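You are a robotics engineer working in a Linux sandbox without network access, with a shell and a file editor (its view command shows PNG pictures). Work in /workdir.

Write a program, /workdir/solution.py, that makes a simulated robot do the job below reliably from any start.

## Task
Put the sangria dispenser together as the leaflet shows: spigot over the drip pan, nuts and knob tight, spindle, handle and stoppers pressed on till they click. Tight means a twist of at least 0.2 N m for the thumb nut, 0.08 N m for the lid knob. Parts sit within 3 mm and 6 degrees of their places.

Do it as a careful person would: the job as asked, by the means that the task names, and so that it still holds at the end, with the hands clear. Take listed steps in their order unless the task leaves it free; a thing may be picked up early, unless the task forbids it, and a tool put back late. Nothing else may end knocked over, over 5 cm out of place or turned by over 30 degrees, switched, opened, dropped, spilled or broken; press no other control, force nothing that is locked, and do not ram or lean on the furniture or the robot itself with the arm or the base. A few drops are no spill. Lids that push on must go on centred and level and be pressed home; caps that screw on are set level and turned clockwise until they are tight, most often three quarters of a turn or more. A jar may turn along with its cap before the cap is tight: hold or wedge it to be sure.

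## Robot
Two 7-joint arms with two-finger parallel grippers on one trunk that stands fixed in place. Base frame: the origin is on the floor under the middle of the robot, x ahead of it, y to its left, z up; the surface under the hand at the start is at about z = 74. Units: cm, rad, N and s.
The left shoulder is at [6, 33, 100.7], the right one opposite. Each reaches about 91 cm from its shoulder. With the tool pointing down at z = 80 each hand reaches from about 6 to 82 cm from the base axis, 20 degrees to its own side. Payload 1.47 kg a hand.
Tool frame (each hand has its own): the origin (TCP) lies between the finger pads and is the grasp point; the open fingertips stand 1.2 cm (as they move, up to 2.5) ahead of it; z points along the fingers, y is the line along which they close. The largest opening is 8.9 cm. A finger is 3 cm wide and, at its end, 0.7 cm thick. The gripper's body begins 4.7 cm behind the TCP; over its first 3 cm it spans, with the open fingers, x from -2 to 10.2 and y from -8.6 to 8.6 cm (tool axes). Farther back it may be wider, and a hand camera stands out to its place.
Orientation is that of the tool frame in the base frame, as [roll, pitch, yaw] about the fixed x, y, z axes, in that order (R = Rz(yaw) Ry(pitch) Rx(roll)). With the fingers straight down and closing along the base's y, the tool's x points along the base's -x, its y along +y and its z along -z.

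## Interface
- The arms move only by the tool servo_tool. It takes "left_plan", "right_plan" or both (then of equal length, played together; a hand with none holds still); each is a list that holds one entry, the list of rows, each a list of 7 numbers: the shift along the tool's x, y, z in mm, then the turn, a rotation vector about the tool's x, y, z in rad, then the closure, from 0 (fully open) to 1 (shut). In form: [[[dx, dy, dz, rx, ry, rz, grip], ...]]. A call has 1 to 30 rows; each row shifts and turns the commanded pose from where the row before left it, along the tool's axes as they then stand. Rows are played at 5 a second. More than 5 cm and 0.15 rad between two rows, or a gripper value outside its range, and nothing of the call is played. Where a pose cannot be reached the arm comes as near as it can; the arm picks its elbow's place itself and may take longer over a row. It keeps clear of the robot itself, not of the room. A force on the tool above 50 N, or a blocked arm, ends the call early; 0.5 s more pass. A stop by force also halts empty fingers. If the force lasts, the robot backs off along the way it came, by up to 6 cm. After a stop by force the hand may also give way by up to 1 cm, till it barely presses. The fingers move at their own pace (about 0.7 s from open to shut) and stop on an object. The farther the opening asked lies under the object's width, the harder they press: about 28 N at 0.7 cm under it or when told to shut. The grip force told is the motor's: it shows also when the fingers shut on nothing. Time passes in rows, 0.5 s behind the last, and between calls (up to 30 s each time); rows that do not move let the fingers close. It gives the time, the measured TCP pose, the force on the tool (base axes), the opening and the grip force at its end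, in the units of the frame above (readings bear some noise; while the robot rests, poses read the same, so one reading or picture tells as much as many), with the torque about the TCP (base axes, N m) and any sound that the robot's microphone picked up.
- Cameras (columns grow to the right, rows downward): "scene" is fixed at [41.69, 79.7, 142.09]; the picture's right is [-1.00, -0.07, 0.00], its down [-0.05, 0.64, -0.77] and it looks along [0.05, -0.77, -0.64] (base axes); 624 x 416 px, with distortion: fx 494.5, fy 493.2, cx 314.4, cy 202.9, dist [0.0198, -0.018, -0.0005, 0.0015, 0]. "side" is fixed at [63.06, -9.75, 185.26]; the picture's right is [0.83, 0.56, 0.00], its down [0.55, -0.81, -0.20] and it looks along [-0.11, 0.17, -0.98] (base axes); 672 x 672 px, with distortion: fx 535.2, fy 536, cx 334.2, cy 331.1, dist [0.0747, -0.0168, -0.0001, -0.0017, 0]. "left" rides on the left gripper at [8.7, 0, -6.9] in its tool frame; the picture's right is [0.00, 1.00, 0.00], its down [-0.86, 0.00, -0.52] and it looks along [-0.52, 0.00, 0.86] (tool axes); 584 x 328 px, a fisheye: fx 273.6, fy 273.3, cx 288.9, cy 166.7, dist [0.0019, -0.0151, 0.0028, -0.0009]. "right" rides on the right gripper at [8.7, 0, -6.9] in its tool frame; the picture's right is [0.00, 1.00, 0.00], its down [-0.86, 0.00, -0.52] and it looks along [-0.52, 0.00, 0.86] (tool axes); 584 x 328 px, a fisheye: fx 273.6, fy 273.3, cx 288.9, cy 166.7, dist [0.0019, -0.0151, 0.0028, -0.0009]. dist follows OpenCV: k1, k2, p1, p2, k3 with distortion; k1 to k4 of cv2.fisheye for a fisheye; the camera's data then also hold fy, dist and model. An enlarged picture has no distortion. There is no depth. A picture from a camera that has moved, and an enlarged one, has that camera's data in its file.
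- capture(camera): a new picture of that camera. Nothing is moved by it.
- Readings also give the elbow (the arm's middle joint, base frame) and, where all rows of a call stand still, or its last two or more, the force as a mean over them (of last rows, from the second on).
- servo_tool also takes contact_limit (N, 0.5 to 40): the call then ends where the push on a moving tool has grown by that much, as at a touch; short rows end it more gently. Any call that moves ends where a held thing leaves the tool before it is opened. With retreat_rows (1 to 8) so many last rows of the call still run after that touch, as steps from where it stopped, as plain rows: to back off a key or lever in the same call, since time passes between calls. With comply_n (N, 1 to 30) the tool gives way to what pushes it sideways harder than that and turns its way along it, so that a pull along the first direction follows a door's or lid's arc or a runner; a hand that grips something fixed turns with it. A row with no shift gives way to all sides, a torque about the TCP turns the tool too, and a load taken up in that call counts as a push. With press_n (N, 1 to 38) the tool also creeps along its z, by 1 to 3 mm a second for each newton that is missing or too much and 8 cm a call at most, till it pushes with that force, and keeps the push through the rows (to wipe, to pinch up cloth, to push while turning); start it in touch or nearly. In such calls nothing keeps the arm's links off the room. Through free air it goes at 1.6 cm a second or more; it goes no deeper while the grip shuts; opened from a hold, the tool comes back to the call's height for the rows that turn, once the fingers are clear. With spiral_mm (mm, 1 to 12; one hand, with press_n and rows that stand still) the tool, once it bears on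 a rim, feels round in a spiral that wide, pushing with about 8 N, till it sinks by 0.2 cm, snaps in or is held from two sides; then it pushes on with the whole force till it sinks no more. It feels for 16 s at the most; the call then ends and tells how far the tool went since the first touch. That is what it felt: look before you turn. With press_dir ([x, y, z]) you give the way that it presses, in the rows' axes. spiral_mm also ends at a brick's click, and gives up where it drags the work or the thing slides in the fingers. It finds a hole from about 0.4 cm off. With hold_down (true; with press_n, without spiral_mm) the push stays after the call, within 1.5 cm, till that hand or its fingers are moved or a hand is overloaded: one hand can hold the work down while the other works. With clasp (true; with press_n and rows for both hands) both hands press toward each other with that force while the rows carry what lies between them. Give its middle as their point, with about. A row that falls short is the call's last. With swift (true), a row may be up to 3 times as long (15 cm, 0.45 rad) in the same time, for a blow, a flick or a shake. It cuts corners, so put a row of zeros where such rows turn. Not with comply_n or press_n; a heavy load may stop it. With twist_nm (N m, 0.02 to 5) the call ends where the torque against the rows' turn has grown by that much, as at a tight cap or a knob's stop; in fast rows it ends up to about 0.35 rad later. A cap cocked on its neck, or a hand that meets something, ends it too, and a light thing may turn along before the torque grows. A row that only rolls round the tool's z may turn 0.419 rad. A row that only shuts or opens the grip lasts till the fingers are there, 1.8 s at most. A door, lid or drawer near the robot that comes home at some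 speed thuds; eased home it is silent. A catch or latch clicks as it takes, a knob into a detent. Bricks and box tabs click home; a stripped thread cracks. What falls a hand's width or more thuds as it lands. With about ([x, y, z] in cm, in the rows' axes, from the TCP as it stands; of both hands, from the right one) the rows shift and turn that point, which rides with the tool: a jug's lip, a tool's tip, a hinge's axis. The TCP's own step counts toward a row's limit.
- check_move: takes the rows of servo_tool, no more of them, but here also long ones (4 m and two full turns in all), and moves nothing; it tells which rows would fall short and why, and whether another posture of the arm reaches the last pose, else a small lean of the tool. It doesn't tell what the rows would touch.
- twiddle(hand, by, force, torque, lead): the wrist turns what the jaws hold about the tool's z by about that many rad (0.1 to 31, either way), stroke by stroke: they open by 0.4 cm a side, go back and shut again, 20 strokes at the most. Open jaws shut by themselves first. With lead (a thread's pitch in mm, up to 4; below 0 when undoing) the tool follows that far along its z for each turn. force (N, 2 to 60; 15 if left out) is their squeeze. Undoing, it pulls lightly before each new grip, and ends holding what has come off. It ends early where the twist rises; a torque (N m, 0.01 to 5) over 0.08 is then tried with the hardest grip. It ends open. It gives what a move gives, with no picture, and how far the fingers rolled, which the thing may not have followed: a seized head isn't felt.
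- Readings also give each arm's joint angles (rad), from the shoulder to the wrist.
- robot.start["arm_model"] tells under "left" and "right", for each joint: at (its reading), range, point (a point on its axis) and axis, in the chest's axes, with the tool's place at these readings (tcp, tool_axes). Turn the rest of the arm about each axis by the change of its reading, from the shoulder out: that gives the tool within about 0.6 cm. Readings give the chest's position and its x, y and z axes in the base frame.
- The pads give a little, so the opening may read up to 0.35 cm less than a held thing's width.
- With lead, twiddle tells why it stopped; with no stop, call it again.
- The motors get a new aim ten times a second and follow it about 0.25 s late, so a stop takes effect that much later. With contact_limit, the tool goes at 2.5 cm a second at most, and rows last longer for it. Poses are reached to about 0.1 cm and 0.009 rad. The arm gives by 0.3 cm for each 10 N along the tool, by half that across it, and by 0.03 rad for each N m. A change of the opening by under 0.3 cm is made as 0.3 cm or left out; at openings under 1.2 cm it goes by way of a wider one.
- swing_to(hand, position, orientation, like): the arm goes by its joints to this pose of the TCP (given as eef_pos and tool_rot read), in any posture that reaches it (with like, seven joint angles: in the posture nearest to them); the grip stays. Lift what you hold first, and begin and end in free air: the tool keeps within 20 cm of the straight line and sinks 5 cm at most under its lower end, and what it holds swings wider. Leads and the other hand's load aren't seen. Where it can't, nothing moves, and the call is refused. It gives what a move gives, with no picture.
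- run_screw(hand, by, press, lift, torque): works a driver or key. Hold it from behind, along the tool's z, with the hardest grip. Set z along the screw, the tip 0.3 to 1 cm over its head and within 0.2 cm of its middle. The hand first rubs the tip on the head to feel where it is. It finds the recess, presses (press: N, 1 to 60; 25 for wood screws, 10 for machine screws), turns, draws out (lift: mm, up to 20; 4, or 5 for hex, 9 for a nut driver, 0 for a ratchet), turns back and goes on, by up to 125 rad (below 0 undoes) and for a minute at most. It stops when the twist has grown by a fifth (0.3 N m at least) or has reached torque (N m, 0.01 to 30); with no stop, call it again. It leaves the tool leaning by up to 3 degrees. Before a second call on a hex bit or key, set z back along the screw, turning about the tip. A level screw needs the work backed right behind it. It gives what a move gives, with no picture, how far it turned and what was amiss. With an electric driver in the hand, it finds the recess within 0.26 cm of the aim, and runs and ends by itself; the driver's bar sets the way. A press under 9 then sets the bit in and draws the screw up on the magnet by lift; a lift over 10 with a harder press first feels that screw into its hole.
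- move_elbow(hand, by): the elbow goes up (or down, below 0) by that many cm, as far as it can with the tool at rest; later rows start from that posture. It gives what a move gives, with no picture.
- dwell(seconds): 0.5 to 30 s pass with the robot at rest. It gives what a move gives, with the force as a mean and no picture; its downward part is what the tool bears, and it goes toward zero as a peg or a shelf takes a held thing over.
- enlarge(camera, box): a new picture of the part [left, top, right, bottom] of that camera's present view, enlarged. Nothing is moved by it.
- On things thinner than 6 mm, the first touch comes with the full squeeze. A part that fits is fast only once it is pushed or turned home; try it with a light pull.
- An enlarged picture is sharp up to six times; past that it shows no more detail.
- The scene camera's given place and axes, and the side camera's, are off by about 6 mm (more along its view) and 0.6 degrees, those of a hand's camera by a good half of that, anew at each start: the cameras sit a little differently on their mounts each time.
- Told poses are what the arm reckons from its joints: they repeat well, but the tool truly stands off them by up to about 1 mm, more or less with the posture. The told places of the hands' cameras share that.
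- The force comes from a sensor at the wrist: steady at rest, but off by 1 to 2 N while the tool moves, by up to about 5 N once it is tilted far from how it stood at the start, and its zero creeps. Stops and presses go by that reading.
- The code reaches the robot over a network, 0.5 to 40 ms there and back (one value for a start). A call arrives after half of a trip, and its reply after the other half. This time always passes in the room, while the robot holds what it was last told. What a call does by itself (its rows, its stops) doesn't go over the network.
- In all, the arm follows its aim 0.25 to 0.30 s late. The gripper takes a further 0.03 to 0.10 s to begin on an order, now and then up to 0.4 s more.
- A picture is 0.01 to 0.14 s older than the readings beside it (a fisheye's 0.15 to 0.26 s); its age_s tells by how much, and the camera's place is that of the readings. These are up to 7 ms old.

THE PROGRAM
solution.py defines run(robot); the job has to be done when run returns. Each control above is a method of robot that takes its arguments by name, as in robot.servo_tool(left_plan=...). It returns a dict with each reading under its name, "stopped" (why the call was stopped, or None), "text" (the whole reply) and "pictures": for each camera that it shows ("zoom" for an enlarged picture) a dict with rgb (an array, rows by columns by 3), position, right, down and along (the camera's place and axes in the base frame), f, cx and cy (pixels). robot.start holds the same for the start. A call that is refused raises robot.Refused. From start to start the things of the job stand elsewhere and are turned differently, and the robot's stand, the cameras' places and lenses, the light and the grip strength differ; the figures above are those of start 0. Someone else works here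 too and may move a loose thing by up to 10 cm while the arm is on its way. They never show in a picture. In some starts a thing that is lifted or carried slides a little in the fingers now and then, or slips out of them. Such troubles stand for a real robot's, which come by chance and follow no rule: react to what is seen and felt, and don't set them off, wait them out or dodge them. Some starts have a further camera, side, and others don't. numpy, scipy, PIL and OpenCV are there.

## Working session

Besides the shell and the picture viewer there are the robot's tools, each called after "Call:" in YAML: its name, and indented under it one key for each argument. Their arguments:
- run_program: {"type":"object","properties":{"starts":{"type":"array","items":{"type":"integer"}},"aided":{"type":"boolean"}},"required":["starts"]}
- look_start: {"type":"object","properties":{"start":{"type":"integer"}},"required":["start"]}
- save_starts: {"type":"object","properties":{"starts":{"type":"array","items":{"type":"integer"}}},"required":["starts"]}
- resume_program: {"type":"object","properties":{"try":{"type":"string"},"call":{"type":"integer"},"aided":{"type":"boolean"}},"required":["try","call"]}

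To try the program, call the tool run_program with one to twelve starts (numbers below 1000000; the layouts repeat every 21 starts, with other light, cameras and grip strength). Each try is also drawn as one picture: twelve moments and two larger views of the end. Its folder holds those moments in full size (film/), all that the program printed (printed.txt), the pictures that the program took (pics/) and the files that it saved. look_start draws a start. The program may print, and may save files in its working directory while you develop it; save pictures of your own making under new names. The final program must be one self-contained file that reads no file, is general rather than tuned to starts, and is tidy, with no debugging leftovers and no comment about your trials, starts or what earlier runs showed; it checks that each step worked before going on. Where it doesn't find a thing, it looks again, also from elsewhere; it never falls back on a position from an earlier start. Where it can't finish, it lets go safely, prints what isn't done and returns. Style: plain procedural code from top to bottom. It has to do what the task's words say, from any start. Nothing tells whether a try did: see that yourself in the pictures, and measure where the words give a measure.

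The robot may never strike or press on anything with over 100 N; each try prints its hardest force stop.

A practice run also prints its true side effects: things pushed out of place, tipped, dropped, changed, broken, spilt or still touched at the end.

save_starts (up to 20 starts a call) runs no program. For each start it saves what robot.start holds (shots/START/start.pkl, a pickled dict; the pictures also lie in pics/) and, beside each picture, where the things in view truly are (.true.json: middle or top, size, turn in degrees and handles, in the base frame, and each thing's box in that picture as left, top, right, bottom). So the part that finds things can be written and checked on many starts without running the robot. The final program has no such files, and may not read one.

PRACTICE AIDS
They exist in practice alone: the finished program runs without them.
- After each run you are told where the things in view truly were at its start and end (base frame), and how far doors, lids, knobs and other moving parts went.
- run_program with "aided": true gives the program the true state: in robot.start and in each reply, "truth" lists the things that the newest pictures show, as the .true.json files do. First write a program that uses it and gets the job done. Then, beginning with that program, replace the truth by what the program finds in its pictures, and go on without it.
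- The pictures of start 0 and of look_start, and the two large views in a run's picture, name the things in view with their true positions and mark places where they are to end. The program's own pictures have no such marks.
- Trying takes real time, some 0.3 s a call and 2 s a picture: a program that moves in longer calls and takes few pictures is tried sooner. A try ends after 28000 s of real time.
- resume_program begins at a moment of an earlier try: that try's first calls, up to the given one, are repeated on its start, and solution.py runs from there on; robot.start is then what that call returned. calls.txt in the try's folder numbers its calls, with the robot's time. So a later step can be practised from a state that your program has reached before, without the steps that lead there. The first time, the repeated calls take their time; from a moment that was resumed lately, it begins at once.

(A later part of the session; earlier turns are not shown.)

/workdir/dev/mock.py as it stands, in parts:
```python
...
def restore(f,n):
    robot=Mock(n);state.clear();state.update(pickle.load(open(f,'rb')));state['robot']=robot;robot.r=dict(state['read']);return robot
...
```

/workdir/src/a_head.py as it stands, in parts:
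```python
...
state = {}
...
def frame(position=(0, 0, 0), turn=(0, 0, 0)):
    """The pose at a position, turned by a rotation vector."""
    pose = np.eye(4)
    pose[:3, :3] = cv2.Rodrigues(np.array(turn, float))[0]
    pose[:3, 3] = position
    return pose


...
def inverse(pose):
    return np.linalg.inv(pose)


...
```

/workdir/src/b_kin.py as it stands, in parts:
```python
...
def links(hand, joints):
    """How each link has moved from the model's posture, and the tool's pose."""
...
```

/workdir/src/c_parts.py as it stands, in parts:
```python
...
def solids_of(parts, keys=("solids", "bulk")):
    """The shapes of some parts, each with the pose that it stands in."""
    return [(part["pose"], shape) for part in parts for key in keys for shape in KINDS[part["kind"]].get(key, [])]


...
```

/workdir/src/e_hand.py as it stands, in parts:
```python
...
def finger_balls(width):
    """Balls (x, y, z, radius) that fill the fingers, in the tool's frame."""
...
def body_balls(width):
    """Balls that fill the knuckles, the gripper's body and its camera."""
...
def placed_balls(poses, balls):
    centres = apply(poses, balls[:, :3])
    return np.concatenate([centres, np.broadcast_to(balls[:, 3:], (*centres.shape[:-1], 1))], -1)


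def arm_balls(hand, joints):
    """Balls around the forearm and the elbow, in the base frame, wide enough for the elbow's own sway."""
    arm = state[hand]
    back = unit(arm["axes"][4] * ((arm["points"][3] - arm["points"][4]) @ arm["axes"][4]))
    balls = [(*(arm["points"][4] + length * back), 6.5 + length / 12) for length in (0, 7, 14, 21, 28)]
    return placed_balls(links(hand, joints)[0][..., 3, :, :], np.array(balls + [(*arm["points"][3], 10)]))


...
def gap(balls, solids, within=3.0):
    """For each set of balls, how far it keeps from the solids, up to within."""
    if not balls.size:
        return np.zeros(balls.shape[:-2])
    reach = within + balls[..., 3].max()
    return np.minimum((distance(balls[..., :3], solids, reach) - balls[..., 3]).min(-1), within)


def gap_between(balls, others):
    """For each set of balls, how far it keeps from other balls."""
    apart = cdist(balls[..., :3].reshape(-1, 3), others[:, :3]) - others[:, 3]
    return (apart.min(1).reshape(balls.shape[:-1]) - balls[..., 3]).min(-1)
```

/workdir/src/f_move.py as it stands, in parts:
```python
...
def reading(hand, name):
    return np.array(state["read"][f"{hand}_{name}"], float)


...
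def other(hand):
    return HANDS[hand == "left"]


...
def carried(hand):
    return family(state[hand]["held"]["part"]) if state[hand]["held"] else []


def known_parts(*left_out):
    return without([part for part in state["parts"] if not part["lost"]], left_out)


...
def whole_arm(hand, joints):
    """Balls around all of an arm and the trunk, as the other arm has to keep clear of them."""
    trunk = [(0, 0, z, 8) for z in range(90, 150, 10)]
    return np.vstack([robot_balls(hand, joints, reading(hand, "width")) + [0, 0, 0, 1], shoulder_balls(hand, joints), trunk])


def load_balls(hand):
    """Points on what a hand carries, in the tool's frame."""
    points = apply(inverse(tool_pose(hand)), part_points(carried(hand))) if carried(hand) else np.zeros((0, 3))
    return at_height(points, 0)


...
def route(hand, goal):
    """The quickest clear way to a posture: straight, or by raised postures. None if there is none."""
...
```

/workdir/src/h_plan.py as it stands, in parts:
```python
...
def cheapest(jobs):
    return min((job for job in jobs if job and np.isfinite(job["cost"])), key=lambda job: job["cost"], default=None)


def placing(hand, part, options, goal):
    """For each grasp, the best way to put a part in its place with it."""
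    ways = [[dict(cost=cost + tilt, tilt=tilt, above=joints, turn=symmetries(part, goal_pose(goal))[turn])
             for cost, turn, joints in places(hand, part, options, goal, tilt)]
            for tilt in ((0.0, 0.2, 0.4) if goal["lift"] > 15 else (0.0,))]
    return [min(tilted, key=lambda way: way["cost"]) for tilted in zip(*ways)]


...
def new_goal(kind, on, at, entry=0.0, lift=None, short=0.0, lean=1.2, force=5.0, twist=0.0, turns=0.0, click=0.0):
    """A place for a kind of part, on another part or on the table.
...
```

```bash
cd /workdir; for x in "23 418/255" "24 504/302" "27 348/209" "30 617/377"; do set -- $x; grep -A5 -m1 "^$2 JOB" runs/021_start$1/log.txt | cut -c1-150|grep -v JOB; done; echo; grep -A14 -m1 "^810/487 JOB" runs/021_start24/log.txt | cut -c1-150; sed -n '496,499p' runs/021_start24/trace.txt | cut -c1-120; grep -A8 -m1 "^1282/782 JOB" runs/021_start26/log.txt | cut -c1-150;  sed -n '794,797p' runs/021_start26/trace.txt | cut -c1-120; grep -A30 -m1 "^978/611 JOB" runs/021_start28/log.txt | cut -c1-150 | grep -v '^  '; sed -n '618,640p' runs/021_start28/trace.txt | cut -c1-150
```

```text
427/260 refit nut 0.500 True [-0.008 -0.101 -0.   ] [ 0. -0. -0.]
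436/266 take nut right False 0.0 2.750 [-0.015  0.019  0.029]
438/268 TROUBLE the fingers missed the nut
453/280 confirm nut [ 64.869 -30.214] 2 [([64.7, -30.1], [-0.0, -0.0], 0.63, 0.57), ([65.3, -31.1], [-0.5, 0.9], 0.21, 0.28), ([63.5, -30.2], [1.0, 0.
512/307 refit nut 0.520 True [-0.03  -0.024 -0.   ] [ 0. -0. -0.]
520/311 take nut right False 0.0 2.750 [0.011 0.067 0.009]
522/313 TROUBLE the fingers missed the nut
538/327 confirm nut [ 49.233 -13.754] 2 [([49.3, -13.8], [0.0, -0.0], 0.58, 0.51), ([49.5, -15.0], [-0.4, 0.9], 0.2, 0.27), ([48.1, -13.2], [0.9, -0.3
354/214 refit nut 0.540 True [ 0.079  0.05  -0.   ] [ 0. -0.  0.]
360/217 take nut right False 0.0 2.750 [-0.004  0.014  0.059]
363/219 TROUBLE the fingers missed the nut
377/231 confirm nut [ 65.517 -28.243] 2 [([65.5, -28.2], [0.0, -0.0], 0.62, 0.57), ([66.1, -29.0], [-0.5, 0.9], 0.25, 0.37), ([66.7, -28.2], [-1.0, -0
626/382 refit nut 0.430 True [-0.06 -0.02 -0.  ] [-0. -0.  0.]
634/386 take nut left False 0.0 2.750 [0.041 0.005 0.009]
636/388 TROUBLE the fingers missed the nut
655/404 confirm nut [ 39.692 -15.888] 2 [([39.6, -15.8], [0.0, 0.0], 0.61, 0.55), ([40.0, -17.1], [-0.4, 0.9], 0.23, 0.3), ([38.2, -16.0], [1.0, 0.1],

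810/487 JOB nut -> None right cost 2.276 tilt 0.000 lean 0.450 [32.446  5.839 74.   ] [38.415 24.205 74.   ]
819/492 refit nut 0.610 True [ 0.019  0.048 -0.   ] [0. 0. 0.]
827/497 take nut right False 2.79 2.750 [-0.095  0.013  0.018]
829/498 TROUBLE the right arm has no clear way
831/501 refit nut 0.610 True [0.02  0.071 0.032] [ 0. -0.  0.]
831/501 refit nut 0.660 False [ 0.178  0.011 -0.082] [ 0.003 -0.025  0.002]
831/501 slid [0.    0.09  0.046] sight [ 0.901  0.021 -0.433]
836/504 sink nut [-0.002 -0.01   0.056] [-0.3  0.1  0.3]
838/506 JOB nut -> None right cost 2.285 tilt 0.000 lean 0.443 [32.463  5.877 74.056] [38.415 24.205 74.   ]
846/510 refit nut 0.550 True [-0.118 -0.006 -0.   ] [ 0.  0. -0.]
853/514 take nut right False 2.79 2.750 [ 0.031 -0.023  0.043]
855/515 TROUBLE the right arm has no clear way
857/518 refit nut 0.610 True [ 0.103  0.061 -0.016] [0. 0. 0.]
857/518 refit nut 0.690 True [ 0.185  0.015 -0.088] [ 0.013 -0.032  0.001]
857/518 slid [-0.     0.018  0.   ] sight [ 0.9    0.02  -0.435]
496 825.7 servo r 5 {'contact_limit': 4} e[32.39, 5.9, 77.28] t[-3.138, 0.452, 3.14] w[-0.1, -0.1, 0.1] t[0.01, -0.01, 0
497 826.9 servo r 1  e[32.38, 5.9, 77.26] t[3.141, 0.452, -3.136] w[0.0, 0.3, 0.2] t[-0.03, 0.04, -0.02] w2.79 | 
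498 829.1 servo r 4 {'contact_limit': 12} e[32.32, 5.83, 81.26] t[-3.141, 0.454, -3.136] w[0.4, 0.2, 0.0] t[-0.04, 0.08,
499 830.0 swing r 0  e[32.36, 5.85, 80.25] t[3.14, 0.454, -3.136] w[0.0, 0.1, -0.1] t[-0.02, 0.02, -0.01] w2.79 | 
1282/782 JOB pan -> base right cost 1.572 tilt 0.000 lean 0.250 [ 35.627 -35.72   74.   ] [ 36.717 -13.26   75.2  ]
1286/786 refit pan 0.580 True [-0.021 -0.235  0.   ] [ 0.    -0.    -0.002]
1286/786 refit grate 0.610 True [-0.085  0.343  0.   ] [-0. -0.  0.]
1294/791 caught [-0.06   0.027 -0.903]
1302/795 take pan right False 3.91 3.850 [-0.006  0.244 -0.194]
1305/796 TROUBLE the right arm has no clear way
1307/799 refit pan 0.520 True [0.005 0.118 0.192] [0. 0. 0.]
1307/799 refit pan 0.520 False [ 0.003 -0.037 -0.011] [-0.007  0.005  0.006]
1307/799 slid [ 0.008 -0.009  0.12 ] sight [-0.038 -0.819 -0.573]
794 1296.9 servo r 5 {'contact_limit': 4} e[39.01, -34.88, 77.89] t[3.138, 0.246, 1.804] w[0.1, -0.1, -0.2] t[0.05, -0.0
795 1302.5 servo r 1  e[38.98, -34.88, 77.89] t[-3.141, 0.246, 1.803] w[-0.1, 0.0, 0.1] t[0.02, 0.03, -0.03] w3.91 | 
796 1304.7 servo r 4 {'contact_limit': 12} e[38.93, -34.83, 81.83] t[3.138, 0.246, 1.805] w[0.2, -0.3, -1.9] t[0.04, -0.
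797 1305.9 swing r 0  e[38.74, -34.96, 80.89] t[3.138, 0.246, 1.803] w[0.2, -0.5, -1.3] t[0.1, -0.04, 0.0] w3.91 | 
978/611 JOB pan -> base right cost 1.346 tilt 0.000 lean 0.250 [ 40.475 -16.271  74.   ] [47.185  0.523 75.2  ]
989/618 refit pan 0.760 True [-0.022  0.298  0.   ] [0.    0.    0.002]
989/618 refit grate 0.860 True [-0.002  0.003  0.   ] [ 0. -0. -0.]
1001/622 take pan right False 3.93 3.850 [ 0.061 -0.021 -0.336]
1003/623 TROUBLE the pan slipped out of the fingers
1012/631 TROUBLE the right arm has no clear way
1015/634 TROUBLE the right arm has no clear way
1017/637 TROUBLE the right arm has no clear way
1019/640 TROUBLE the right arm has no clear way
1019/640 Traceback (most recent call last):
<run_path>.Trouble: the right arm has no clear way
618 988.9 enlar r 0 {'box': [143, 32, 345, 234]} e[40.04, -20.03, 85.45] t[-3.142, 0.251, -0.621] w[0.6, -0.1, -0.1] t[0.03, 0.1, -0.01] w4.76 | 
619 992.5 servo r 8 {'contact_limit': 4} e[38.66, -18.71, 79.08] t[-3.141, 0.251, -0.628] w[0.6, -0.2, 0.0] t[0.05, 0.1, -0.02] w4.73 | 
620 993.3 servo r 1  e[38.73, -18.79, 79.06] t[-3.141, 0.251, -0.63] w[0.4, -0.2, 0.1] t[0.04, 0.08, -0.02] w4.76 | 
621 995.0 servo r 5 {'contact_limit': 4} e[38.5, -18.6, 77.89] t[-3.141, 0.251, -0.628] w[0.2, -0.2, 0.6] t[0.06, 0.09, -0.01] w4.76 | stopped in row 
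622 1000.6 servo r 1  e[38.55, -18.63, 78.01] t[-3.136, 0.251, -0.628] w[0.5, -0.2, 2.7] t[0.09, 0.05, -0.05] w3.93 | 
623 1002.8 servo r 5 {'contact_limit': 12} e[38.49, -18.63, 81.85] t[-3.138, 0.251, -0.628] w[0.4, -0.2, -0.3] t[0.05, 0.1, -0.02] w0.56 | 
624 1004.4 swing r 0  e[31.39, -12.32, 110.71] t[-3.141, -0.445, -0.393] w[0.4, 0.0, -0.4] t[-0.01, 0.06, -0.03] w0.0 | 
625 1005.5 dwell 
626 1005.5 enlar r 0 {'box': [196, 18, 382, 204]} e[31.33, -12.4, 110.76] t[-3.141, -0.448, -0.393] w[0.6, 0.1, -0.4] t[-0.02, 0.08, -0.03] w0.0 | 
627 1007.0 swing r 0  e[21.21, -28.61, 117.31] t[-3.079, -0.434, -0.628] w[0.7, -0.2, -0.4] t[0.01, 0.09, -0.02] w0.0 | 
628 1009.4 swing r 0  e[16.06, -23.18, 104.91] t[-2.669, -1.163, -0.689] w[0.9, 0.3, -0.5] t[-0.04, -0.01, -0.06] w0.0 | 
629 1010.7 swing r 0  e[9.55, -16.06, 94.83] t[3.141, -1.204, -0.005] w[0.7, 0.1, -0.4] t[-0.02, 0.0, -0.03] w0.0 | 
630 1011.7 dwell 
631 1011.7 enlar r 0 {'box': [196, 19, 382, 205]} e[9.55, -16.07, 94.84] t[-3.138, -1.199, -0.005] w[0.8, 0.3, -0.3] t[-0.03, 0.02, -0.05] w0.0 | 
632 1013.9 swing r 0  e[9.55, -16.07, 94.84] t[-3.138, -1.199, -0.005] w[0.9, 0.2, -0.3] t[-0.02, 0.03, -0.04] w0.0 | 
633 1014.9 dwell 
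634 1014.9 enlar r 0 {'box': [196, 19, 382, 205]} e[9.55, -16.07, 94.84] t[-3.138, -1.199, -0.005] w[0.8, 0.2, -0.3] t[-0.02, 0.02, -0.04] w0.0 | 
635 1015.9 swing r 0  e[9.55, -16.07, 94.84] t[-3.138, -1.199, -0.005] w[0.8, 0.2, -0.4] t[-0.02, 0.02, -0.03] w0.0 | 
636 1016.9 dwell 
637 1016.9 enlar r 0 {'box': [196, 19, 382, 205]} e[9.55, -16.07, 94.84] t[-3.138, -1.199, -0.005] w[0.7, 0.1, -0.3] t[-0.02, 0.01, -0.02] w0.0 | 
638 1017.9 swing r 0  e[9.55, -16.07, 94.84] t[-3.138, -1.199, -0.005] w[0.8, 0.3, -0.4] t[-0.03, 0.01, -0.05] w0.0 | 
639 1019.0 dwell 
640 1019.0 enlar r 0 {'box': [196, 19, 382, 205]} e[9.55, -16.07, 94.84] t[-3.138, -1.199, -0.005] w[0.9, 0.2, -0.2] t[-0.02, 0.05, -0.04] w0.0 | 
```

```bash
cd /workdir; export OMP_NUM_THREADS=1 OPENBLAS_NUM_THREADS=1; cat > tmp/r1.py <<'E'
exec(open('dev/mock.py').read())
def blame(hand,q):
    oa=whole_arm(other(hand), reading(other(hand), "joint angles"));T=links(hand,q)[1];w=reading(hand,'width')
    sets=dict(fing=placed_balls(T,finger_balls(w)),body=placed_balls(T,body_balls(w)),arm=arm_balls(hand,q),load=placed_balls(T,load_balls(hand)))
    r=[]
    for k,b in sets.items():
        if not len(b): continue
        r+=[(float(gap(b[None],solids_of([p]))[0]),k,p['kind']) for p in known_parts(*carried(hand))]+[(float(gap(b[None],[s])[0]),k,'room%d'%i) for i,s in enumerate(state['room'])]+[(float(gap_between(b[None],oa)[0]),k,'other')]
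    r.sort();return '%.2f %s %s'%r[0]
def show(hand,a,b,n=9):
    for q in np.linspace(a,b,n): print('    ',links(hand,q)[1][:3,3].round(0),blame(hand,q))
if __name__=='__main__':
  for n,c,i in ((24,498,9),(26,796,11)):
    restore(f'runs/021_start{n}/t{c}.pkl',n);hand='right';held=state[hand]['held'];part=held['part']
    goal=state['steps'][i] if n==26 else new_goal('nut',None,frame((38.415,24.205,74)),lift=3.0)
    job=cheapest(placing(hand,part,[dict(pose=inverse(held['pose']),width=held['width'])],goal));s=reading(hand,'joint angles');g=job['above']
    print(n,s,g,route(hand,g) is not None)
    raising = np.array([0, -1, 0, 0, 0, 1, 0])
    print('  start up');show(hand,s,s+.5*raising,6);print('  goal up');show(hand,g,g+.5*raising,6)
  restore('runs/021_start28/t631.pkl',28);hand='right';s=reading(hand,'joint angles');print(s,blame(hand,s));show(hand,s,s+.5*raising,4);show(hand,s,state[hand]['home'],8)
E
python tmp/r1.py
```

```text
24 [ 1.107  0.182 -0.038  2.375 -0.867  0.517 -1.326] [ 1.157  0.718  0.     1.573 -0.62   0.756 -1.551] False
  start up
     [32.  6. 81.] 3.00 arm base
     [34.  5. 86.] 0.23 fing shelf
     [35.  4. 90.] -0.03 load shelf
     [36.  2. 94.] 3.00 arm base
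     [37. -0. 98.] 3.00 arm base
     [ 37.  -3. 102.] 3.00 arm base
  goal up
     [38. 24. 80.] 1.31 arm other
     [39. 23. 86.] 1.92 arm other
     [40. 22. 92.] 2.14 arm other
     [40. 20. 98.] 2.05 arm other
     [ 41.  18. 103.] 2.55 arm other
     [ 40.  15. 108.] 2.79 arm other
26 [ 0.101 -0.204 -0.066  2.763 -0.475  0.581 -1.37 ] [ 0.665 -0.116  0.     2.725 -0.397  0.351 -2.206] False
  start up
     [ 39. -35.  82.] 2.75 body shelf
     [ 38. -36.  84.] 3.00 arm base
     [ 38. -37.  87.] 3.00 arm base
     [ 37. -38.  89.] 3.00 arm base
     [ 35. -39.  92.] 3.00 arm base
     [ 34. -40.  94.] 3.00 arm base
  goal up
     [ 36. -10.  82.] 1.83 load leg
     [ 36. -11.  85.] 1.13 load leg
     [ 37. -12.  87.] 0.24 load shelf
     [ 36. -14.  90.] 0.35 load shelf
     [ 36. -15.  92.] 2.08 load nut
     [ 35. -17.  95.] 3.00 arm base
[ 2.381 -0.436  0.084  2.813 -0.628  1.796  2.658] 2.76 body other
     [ 10. -16.  95.] 2.76 body other
     [ 11. -18.  99.] 3.00 arm base
     [ 14. -20. 103.] 3.00 arm base
     [ 16. -24. 105.] 3.00 arm base
     [ 10. -16.  95.] 2.76 body other
     [ 13. -17.  95.] -3.88 body other
     [ 17. -18.  96.] -6.05 body other
     [ 21. -20.  98.] 3.00 arm base
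     [ 26. -24. 101.] 3.00 arm base
     [ 30. -30. 104.] 3.00 arm base
     [ 32. -38. 109.] 3.00 arm base
     [ 30. -48. 114.] 3.00 arm base
```

```bash
cd /workdir; p(){ awk -v s="$2" '$1==s&&$2=="JOB"{f=1;print;next} f&&($2=="JOB"||$2=="STEP"){exit} f' runs/021_start$1/log.txt | sed -E 's/([0-9]\.[0-9]{2})[0-9]/\1/g; s/ +/ /g' | awk '$2=="sink"{sub(/\] \[.*/,"]");$1="";$2="";$3="";printf "%s",$0;s=1;next}{if(s)print "";s=0;print}' | cut -c1-${3:-420}; }; declare -f p > tmp/p.sh; p 23 1199/775; p 23 1316/845; p 29 985/618;  p 29 1106/712; p 30 1127/708
```

```text
1199/775 JOB spindle -> jar right cost 1.20 tilt 0.00 lean 0.60 [ 47.03 -17.92 74.72 ] [47.56 -4.43 88.5 ]
1208/780 refit spindle 0.77 True [-0.03 -0.01 -0. ] [-0. -0. 0.00]
1215/784 take spindle right False 2.35 2.40 [-0.00 -0.05 -0.00]
1223/790 refit spindle 0.68 True [-0.16 0.00 -0.87] [ 0. -0. -0.]
1223/790 refit spindle 0.79 True [ 0.15 -0.05 0.06] [-0.02 -0.06 -0. ]
1223/790 slid [-0.20 -0.00 0.06] sight [-0.03 0.01 -0.99]
1223/791 refit jar 0.59 True [-0.10 -0.10 0. ] [ 0. -0. -0.00]
   [-0.01 -0.03 2.02]   [-0.06 -0.08 2.04]   [0.1 0.20 2.17]   [ 0.1 -0.18 0.68]
1241/807 refit jar 0.61 True [ 0.02 -0.02 0. ] [ 0. -0. 0.00]
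1241/807 refit spindle 0.70 True [0. 0. 0.32] [-0. 0. 0.]
1241/807 check spindle 0.70 0.32 0.00
1268/820 press spindle [ 0.10 -0.04 0.22] [ 0.1 -0.8 0.6] 1 0
1316/845 JOB handle -> jar right cost 1.24 tilt 0.00 lean 0.75 [ 53.37 -23.50 74.88 ] [47.48 -4.57 91.13 ]
1325/851 refit handle 0.55 True [ 0.00 -0.06 0. ] [ 0. 0. -0.00]
1331/854 take handle right False 2.05 1.95 [-0.06 -0.02 -0.03]
1340/860 refit handle 0.65 True [ 0.17 -0.2 -0.00] [-0. 0. 0.]
1340/860 refit handle 0.71 False [-0.20 0.21 0.03] [-0.02 0.01 0.00]
1340/860 slid [0.03 0.02 0.01] sight [ 0.50 -0.86 -0.01]
1340/861 refit jar 0.52 True [ 0.33 -0.21 -0. ] [0. 0. 0.00]
   [0.04 0.04 1.17]   [-0.11 -0.09 1.20]   [0.00 0.16 1.14]   [ 0.04 -0.15 1.18]   [-0.13 0.18 1.05]   [0.14 0.00 1.19]
1360/878 refit handle 0.65 True [-0.01 0.00 0.00] [-0. 0. -0.]
1360/878 refit handle 0.69 False [ 0.09 -0.26 -0.01] [-0.01 0.01 -0.00]
1360/878 slid [-0.01 -0.01 -0.00] sight [ 0.51 -0.86 -0.00]
1360/879 refit jar 0.53 True [-0.00 -0.05 0. ] [-0. -0. -0.00]
   [-0.03 -0.03 1.17]   [-0.15 -0.12 1.17]   [0.08 0.17 1.17]   [ 0.00 -0.11 1.17]   [-0.11 0.25 0.99]   [ 0.17 -0.02 1.17]
1386/902 refit handle 0.62 True [-0.02 0.03 -0.00] [-0. 0. 0.]
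1386/902 refit handle 0.67 False [-0.04 0.01 0.04] [0.01 0.04 0.00]
1386/902 slid [ 0.00 0.00 -0.02] sight [ 0.50 -0.86 -0.00]
1386/903 refit jar 0.52 True [-0.01 0.07 0. ] [ 0. -0. 0.00]
   [-0.01 0.05 1.13]   [-0.12 -0.13 1.16]   [0.09 0.17 1.13]   [ 0.07 -0.18 1.14]   [-0.15 0.15 0.39]
1409/924 refit jar 0.50 True [ 0.00 -0.09 -0. ] [0. 0. 0.00]
1409/924 refit handle 0.51 True [-0. -0. 0.26] [ 0. -0. -0.]
1409/924 check handle 0.51 0.26 0.00
1434/935 press handle [0.00 0.07 0.42] [-0.8 0.3 0.9] 2 1
985/618 JOB spindle -> jar left cost 1.16 tilt 0.00 lean 0.75 [ 60.93 -28.05 74.72 ] [48.00 -3.02 88.5 ]
993/623 refit spindle 0.36 True [-0.01 0.00 -0. ] [-0. -0. -0.01]
1000/628 take spindle left False 2.48 2.40 [-0.01 0.05 -0.07]
1009/633 refit spindle 0.43 True [ 0.38 0.35 -0.14] [-0. -0. -0.]
1009/633 refit spindle 0.45 False [ 0.02 -0.02 -0.01 ] [-0.00 -0.01 0.00]
1009/633 slid [ 0.02 -0.02 0.00] sight [ 0.67 0.69 -0.24]
1009/634 refit jar 0.50 True [ 0.17 -0.00 -0. ] [-0. 0. -0.00]
   [ 0.03 -0.04 1.8 ]   [-0.13 -0.10 1.81 ]   [0.05 0.16 1.89]   [ 0.01 -0.12 1.74]   [-0.14 0.05 1.83]   [ 0.18 -0.07 1.83]
1038/659 refit spindle 0.47 True [ 0.21 -0.05 -0.01] [ 0. -0. -0.]
1038/659 refit spindle 0.46 False [-0.17 -0.15 0.03] [-0.02 0.02 0.00]
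1038/659 slid [ 0.12 -0.12 -0.02] sight [ 0.69 0.67 -0.24]
1038/660 refit jar 0.50 True [ 0.03 0.04 -0. ] [ 0. 0. -0.00]
   [-0.00 -0.06 1.82]   [-0.15 -0.17 1.84]   [0.06 0.16 1.91]   [ 0.09 -0.17 1.78]   [-0.15 0.08 1.83]   [ 0.18 -0.03 1.88]
1063/681 refit spindle 0.47 True [ 0.11 -0.13 0.00] [-0. -0. -0.]
1063/681 refit spindle 0.51 False [-0.41 -0.28 0.03] [-0.05 0.08 0.00]
1063/681 slid [ 0.12 -0.12 -0.00] sight [ 0.70 0.66 -0.24]
1063/682 refit jar 0.52 True [-0.00 -0.02 -0. ] [0. 0. 0.]
   [ 0.01 -0.02 1.82]   [-0.14 -0.07 1.87]   [0.04 0.11 1.86]   [ 0.08 -0.18 1.78]   [-0.15 0.10 1.86]   [ 0.20 -0.08 1.86]
1088/702 TROUBLE the spindle does not go into its place
1098/707 refit spindle 0.40 True [ 0.09 0.05 -0.10] [ 0. 0. -0.]
1098/707 refit spindle 0.41 False [0.27 0.27 0.01] [ 0.06 -0.15 0.01]
1098/707 slid [0.06 0.02 0.01] sight [ 0.01 0.01 -1. ]
   [ 0.03 -0.01 -0.00]
1106/712 JOB spindle -> jar left cost 1.16 tilt 0.00 lean 0.75 [ 60.95 -28.06 74.71] [48.21 -2.92 88.5 ]
1110/716 refit spindle 0.38 True [-0.09 -0.02 -0. ] [-0. -0. 0.03]
1116/719 take spindle left False 2.48 2.40 [-0.03 0.03 -0.06]
1125/724 refit spindle 0.45 True [ 0.24 0.18 -0.04] [ 0. 0. -0.]
1125/724 refit spindle 0.50 False [-0.61 -0.65 0.05] [-0.07 0.08 -0.00]
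1125/724 slid [-0.00 0.01 0.02] sight [ 0.68 0.68 -0.23]
1125/725 refit jar 0.50 True [-0.02 0.01 -0. ] [-0. 0. -0.00]
   [-0.03 -0.11 1.76]   [-0.14 -0.13 1.75]   [0.08 0.16 1.89]   [-0.01 -0.16 0.97]
1147/744 refit jar 0.50 True [-0.17 -0.1 0. ] [-0. -0. -0.00]
1147/744 refit spindle 0.64 True [-0. 0. 0.32] [-0. -0. 0.]
1147/744 check spindle 0.64 0.32 0.00
1177/757 press spindle [-0.01 -0.06 0.25] [ 0. -1. 1.9] 1 0
1127/708 JOB spindle -> jar right cost 1.21 tilt 0.00 lean 0.75 [ 49.90 -23.63 74.72 ] [45.81 4.32 88.5 ]
1136/713 refit spindle 0.59 True [ 0.06 -0.06 0. ] [ 0. -0. 0.00]
1142/716 take spindle right False 2.38 2.40 [-0.09 -0.00 0.03]
1150/721 refit spindle 0.59 True [ 0.22 -0.05 -0.04] [ 0. -0. 0.]
1150/721 refit spindle 0.64 False [-0.07 0.07 0.08] [-0.01 -0.02 -0.00]
1150/721 slid [0.08 0.09 0.08] sight [ 0.71 -0.64 -0.27]
1150/722 refit jar 0.52 True [ 0.55 -0.33 0. ] [-0. -0. -0.00]
   [-0.07 -0.00 2.02]   [-0.09 -0.09 2.07]   [0.04 0.14 2.05]   [ 0.04 -0.14 2.07]   [-0.21 0.11 1.77]   [0.15 0.08 2.07]
1172/742 refit spindle 0.55 True [ 0.03 -0.04 -0.06] [-0. -0. -0.]
1172/742 refit spindle 0.60 False [ 0.02 -0.00 0.01] [-0.01 -0.02 -0.00]
1172/742 slid [ 0.01 0.01 -0.05] sight [ 0.70 -0.65 -0.26]
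1172/743 refit jar 0.51 True [0.01 0.00 0. ] [-0. -0. 0.00]
   [0.03 0.02 2.02]   [-0.13 -0.13 2.03]   [0.02 0.23 2.01]   [ 0.09 -0.13 2.00]   [-0.21 0.13 1.83]   [0.17 0.1 2.01]
1195/764 refit spindle 0.56 True [ 0.15 -0.16 -0.09 ] [ 0. -0. -0.]
1195/764 refit spindle 0.64 False [ 0.06 -0.03 0.05] [-0.02 -0.03 -0.00]
1195/764 slid [-0.01 -0.01 -0.05] sight [ 0.71 -0.64 -0.26]
1195/765 refit jar 0.51 True [-0.05 -0.05 0. ] [-0. -0. -0.00]
   [-0.05 0.05 1.88]   [-0.20 -0.00 0.55 ]
1211/780 refit jar 0.51 True [-0.04 -0.02 -0. ] [-0. 0. 0.02]
1211/780 refit spindle 0.54 True [0. 0. 0.21] [-0. 0. -0.]
1211/780 check spindle 0.54 0.21 0.00
1240/795 press spindle [0.05 0.08 0.23] [-0.1 0.1 -1.2] 1 0
```

```bash
cd /workdir; . tmp/p.sh; p 30 900/553; p 30 998/637; grep -n "JOB pan" runs/021_start2[39]/log.txt | cut -c1-90; p 29 $(grep "JOB pan" runs/021_start29/log.txt | tail -1 | cut -d' ' -f1);  p 23 $(grep "JOB pan" runs/021_start23/log.txt | tail -1 | cut -d' ' -f1); p 26 408/221 200 | head -8
```

```text
900/553 JOB grate -> pan left cost 0.86 tilt 0.00 lean 0.00 [ 50.63 -12.46 74. ] [ 34.25 -13.12 74.2 ]
908/558 refit grate 0.60 True [ 0.09 0.31 -0. ] [-0. -0. 0.01]
918/564 take grate left False 4.79 4.80 [0.04 0.00 0.02]
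923/568 refit grate 0.77 True [-0.08 0.11 -0.18 ] [ 0. 0. -0.]
923/568 refit grate 0.78 False [ 0.00 0.02 -0.02] [ 0.00 0.00 -0.00]
923/568 slid [-0.06 -0.01 -0.07] sight [-0.04 0.66 -0.74]
923/569 refit pan 0.68 True [-0.08 0.07 0. ] [-0. 0. -0.02]
   [0.05 0.03 1.30]   [-0.07 -0.20 1.36]   [0.10 0.12 1.34]   [ 0.15 -0.23 1.35]   [-0.15 0.11 1.35]   [ 0.20 -0.01 1.33]
950/592 refit grate 0.73 True [ 0.03 0.15 -0.05 ] [-0. 0. -0.]
950/592 refit grate 0.80 False [-0.01 0.04 -0.04] [ 0.00 0.00 -0.01 ]
950/592 slid [0.03 0.00 0.06] sight [-0.02 0.67 -0.74]
950/593 refit pan 0.66 True [ 0.02 -0.02 0. ] [ 0. -0. 0.00]
   [ 0.07 -0.02 1.37]   [-0.15 -0.20 1.42]   [0.00 0.09 1.37]   [ 0.06 -0.18 1.36]   [-0.10 0.07 1.42]   [ 0.19 -0.06 1.41]
978/619 refit grate 0.75 True [-0.03 0.10 -0.11] [-0. 0. -0.]
978/619 refit grate 0.80 False [-0.01 0.04 -0.04] [ 0.00 0.00 -0.00]
978/619 slid [-0.02 -0.00 -0.01] sight [-0.02 0.67 -0.73]
978/620 refit pan 0.65 True [ 0.01 -0.08 0. ] [0. 0. 0.]
   [-0.05 -0.01 1.38]   [-0.06 -0.13 1.37]   [0.08 0.07 1.42]   [ 0.01 -0.11 0.56]
998/637 refit pan 0.62 True [0.09 0.08 0. ] [ 0. 0. -0.00]
998/637 refit grate 0.72 True [-0. -0. -0.06] [-0. -0. -0.00]
998/637 check grate 0.72 -0.06 0.00
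998/637 JOB pan -> base right cost 1.32 tilt 0.00 lean 0.25 [ 34.31 -13.07 74. ] [44.49 4.30 75.2 ]
1007/644 refit pan 0.62 True [-0.17 -0.44 0. ] [ 0. -0. -0.00]
1007/644 refit grate 0.67 True [0.20 0.01 0. ] [-0. -0. 0.00]
1018/648 take pan right False 3.92 3.85 [ 0.03 -0.02 -0.05 ]
1026/653 refit pan 0.60 True [0.08 0.23 0.15 ] [-0. 0. 0.]
1026/653 refit pan 0.67 False [-0.07 -0.00 -0.00] [-0.00 -0.01 0.01]
1026/653 slid [0.06 0.22 0.14] sight [ 0.79 -0.19 -0.58 ]
1026/654 refit base 0.65 True [-0.00 0.13 -0. ] [ 0. 0. -0.00]
   [0.07 0.05 0.77]   [-0.15 -0.09 0.46]   [-0.80 -0.09 0.46]
1071/664 refit pan 0.58 True [ 0.14 -0.00 -0.09] [-0. 0. 0.]
1071/664 refit pan 0.62 False [-0.24 -0.00 0.01] [-0.00 0.05 0.01 ]
1071/664 slid [0.01 0.04 0.00] sight [ 0.79 -0.19 -0.58 ]
1071/665 refit base 0.66 True [-0.01 -0.02 0. ] [-0. -0. 0.00]
   [0.02 0.04 0.88]   [ 0.35 -0.12 0.27 ]
1088/675 refit base 0.60 True [ 0.07 -0.05 0. ] [ 0. -0. -0.00]
1088/675 refit pan 0.52 True [ 0. 0. -0.05] [ 0. -0. -0.01]
1088/675 check pan 0.52 -0.05 0.01
runs/021_start23/log.txt:27:132/63 JOB pan -> None left cost 3.828 tilt 0.000 lean 0.250 [
runs/021_start23/log.txt:215:1026/651 JOB pan -> base left cost 1.291 tilt 0.000 lean 0.25
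runs/021_start23/log.txt:221:1082/692 JOB pan -> base left cost 1.292 tilt 0.000 lean 0.25
runs/021_start23/log.txt:230:1110/720 JOB pan -> base left cost 1.293 tilt 0.000 lean 0.25
runs/021_start29/log.txt:177:902/557 JOB pan -> base right cost 1.392 tilt 0.000 lean 0.25
902/557 JOB pan -> base right cost 1.39 tilt 0.00 lean 0.25 [ 37.88 -20.85 74. ] [46.58 -2.91 75.2 ]
907/561 refit pan 0.61 True [ 0.12 -0.06 0. ] [ 0. 0. -0.]
907/561 refit grate 0.63 True [-0.14 0.31 0. ] [ 0. -0. -0.]
914/566 caught [ 0.01 0.02 -0.93]
918/570 caught [ 0.00 0.23 -0.90]
927/575 take pan right False 3.92 3.85 [ 0.00 -0.21 -0.15]
933/579 refit pan 0.60 True [-0.28 0.01 0.16] [0. 0. 0.]
933/579 refit pan 0.62 False [ 0.46 -0.01 -0.31] [-0.00 -0.07 0.00]
933/579 slid [-0.03 -0.08 -0.06] sight [ 0.75 -0.27 -0.59]
933/580 refit base 0.72 True [ 0.00 -0.08 0. ] [ 0. -0. 0.00]
   [0.10 0.03 0.56]   [ 0.3 -0.34 0.04]
950/590 refit base 0.67 True [ 0.04 0.00 -0. ] [ 0. -0. -0.00]
950/590 refit pan 0.48 True [-0. -0. -0.11] [-0. 0. 0.04]
950/590 check pan 0.48 -0.11 0.04
1110/720 JOB pan -> base left cost 1.29 tilt 0.00 lean 0.25 [63.31 31.18 74. ] [46.26 -4.50 75.2 ]
1114/724 refit pan 0.57 True [ 0.04 -0.19 0. ] [-0. -0. -0.00]
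1114/724 refit grate 0.58 True [ 0.00 -0.00 0. ] [-0. -0. 0.00]
1126/728 take pan left False 3.92 3.85 [ 0.04 -0.00 -0.07]
1136/733 refit pan 0.63 True [ 0.15 -0.11 -0.20] [-0. -0. -0.]
1136/733 refit pan 0.66 False [ 0.00 -0.01 0.03] [-0.00 -0.01 -0.00]
1136/733 slid [ 0.02 -0.13 -0.15] sight [ 0.77 0.22 -0.59]
1136/734 refit base 0.63 True [-0.04 -0.12 0. ] [ 0. -0. -0.00]
   [ 0.08 -0.05 0.44]   [ 0.18 -0.18 0.25]
1163/744 refit base 0.64 True [0.02 0.04 0. ] [-0. -0. 0.00]
1163/744 refit pan 0.58 True [0. 0. 0.30] [0. 0. 0.05]
1163/744 check pan 0.58 0.30 0.05
408/221 JOB leg -> base right cost 0.74 tilt 0.00 lean 0.00 [42.38 0.38 74. ] [ 42.61 -19.33 75.8 ]
421/227 refit leg 0.66 True [-0.20 -0.20 0. ] [-0. -0. 0.]
429/231 take leg right False 2.58 2.60 [-0.03 0.04 -0.06]
435/236 refit leg 0.72 True [ 0.05 -0.00 -0.12] [0. 0. 0.]
435/236 refit leg 0.79 False [-0.00 0.01 0.00] [0.00 0.00 0.00]
435/236 slid [ 0.00 0.02 -0.12] sight [-0.56 -0.22 -0.79]
435/237 refit base 0.86 True [-0.10 -0.01 0. ] [ 0. -0. 0.00]
   [-0.14 0.05 8.71]   [-0.08 0.03 8.72]   [-0.07 0.02 8.65]   [-0.08 0.03 8.56]   [-0.10 0.02 8.43]   [-0.10 0.03 8.40]   [-0.10 0.01 8.24]   [-0.11 0.01 8.23]
```

```bash
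cd /workdir && wc -l src/*.py && cat mk.sh
```

```text
   77 src/a_head.py
   71 src/b_kin.py
  141 src/c_parts.py
  303 src/d_vision.py
   83 src/e_hand.py
  239 src/f_move.py
  120 src/g_survey.py
  237 src/h_plan.py
  304 src/i_skills.py
  176 src/y_steps.py
  105 src/z_run.py
 1856 total
#!/bin/bash
# mk.sh [runfile] : dev build.  mk.sh final : final build without DEV lines
cd /workdir
if [ "$1" = final ]; then cat src/[a-z]_*.py | grep -v '# DEV$' > solution.py
else cat src/[a-y]_*.py dev/devhead.py ${1:-src/z_run.py} > solution.py; fi
python -c "import ast;ast.parse(open('solution.py').read())"; wc -l solution.py
```

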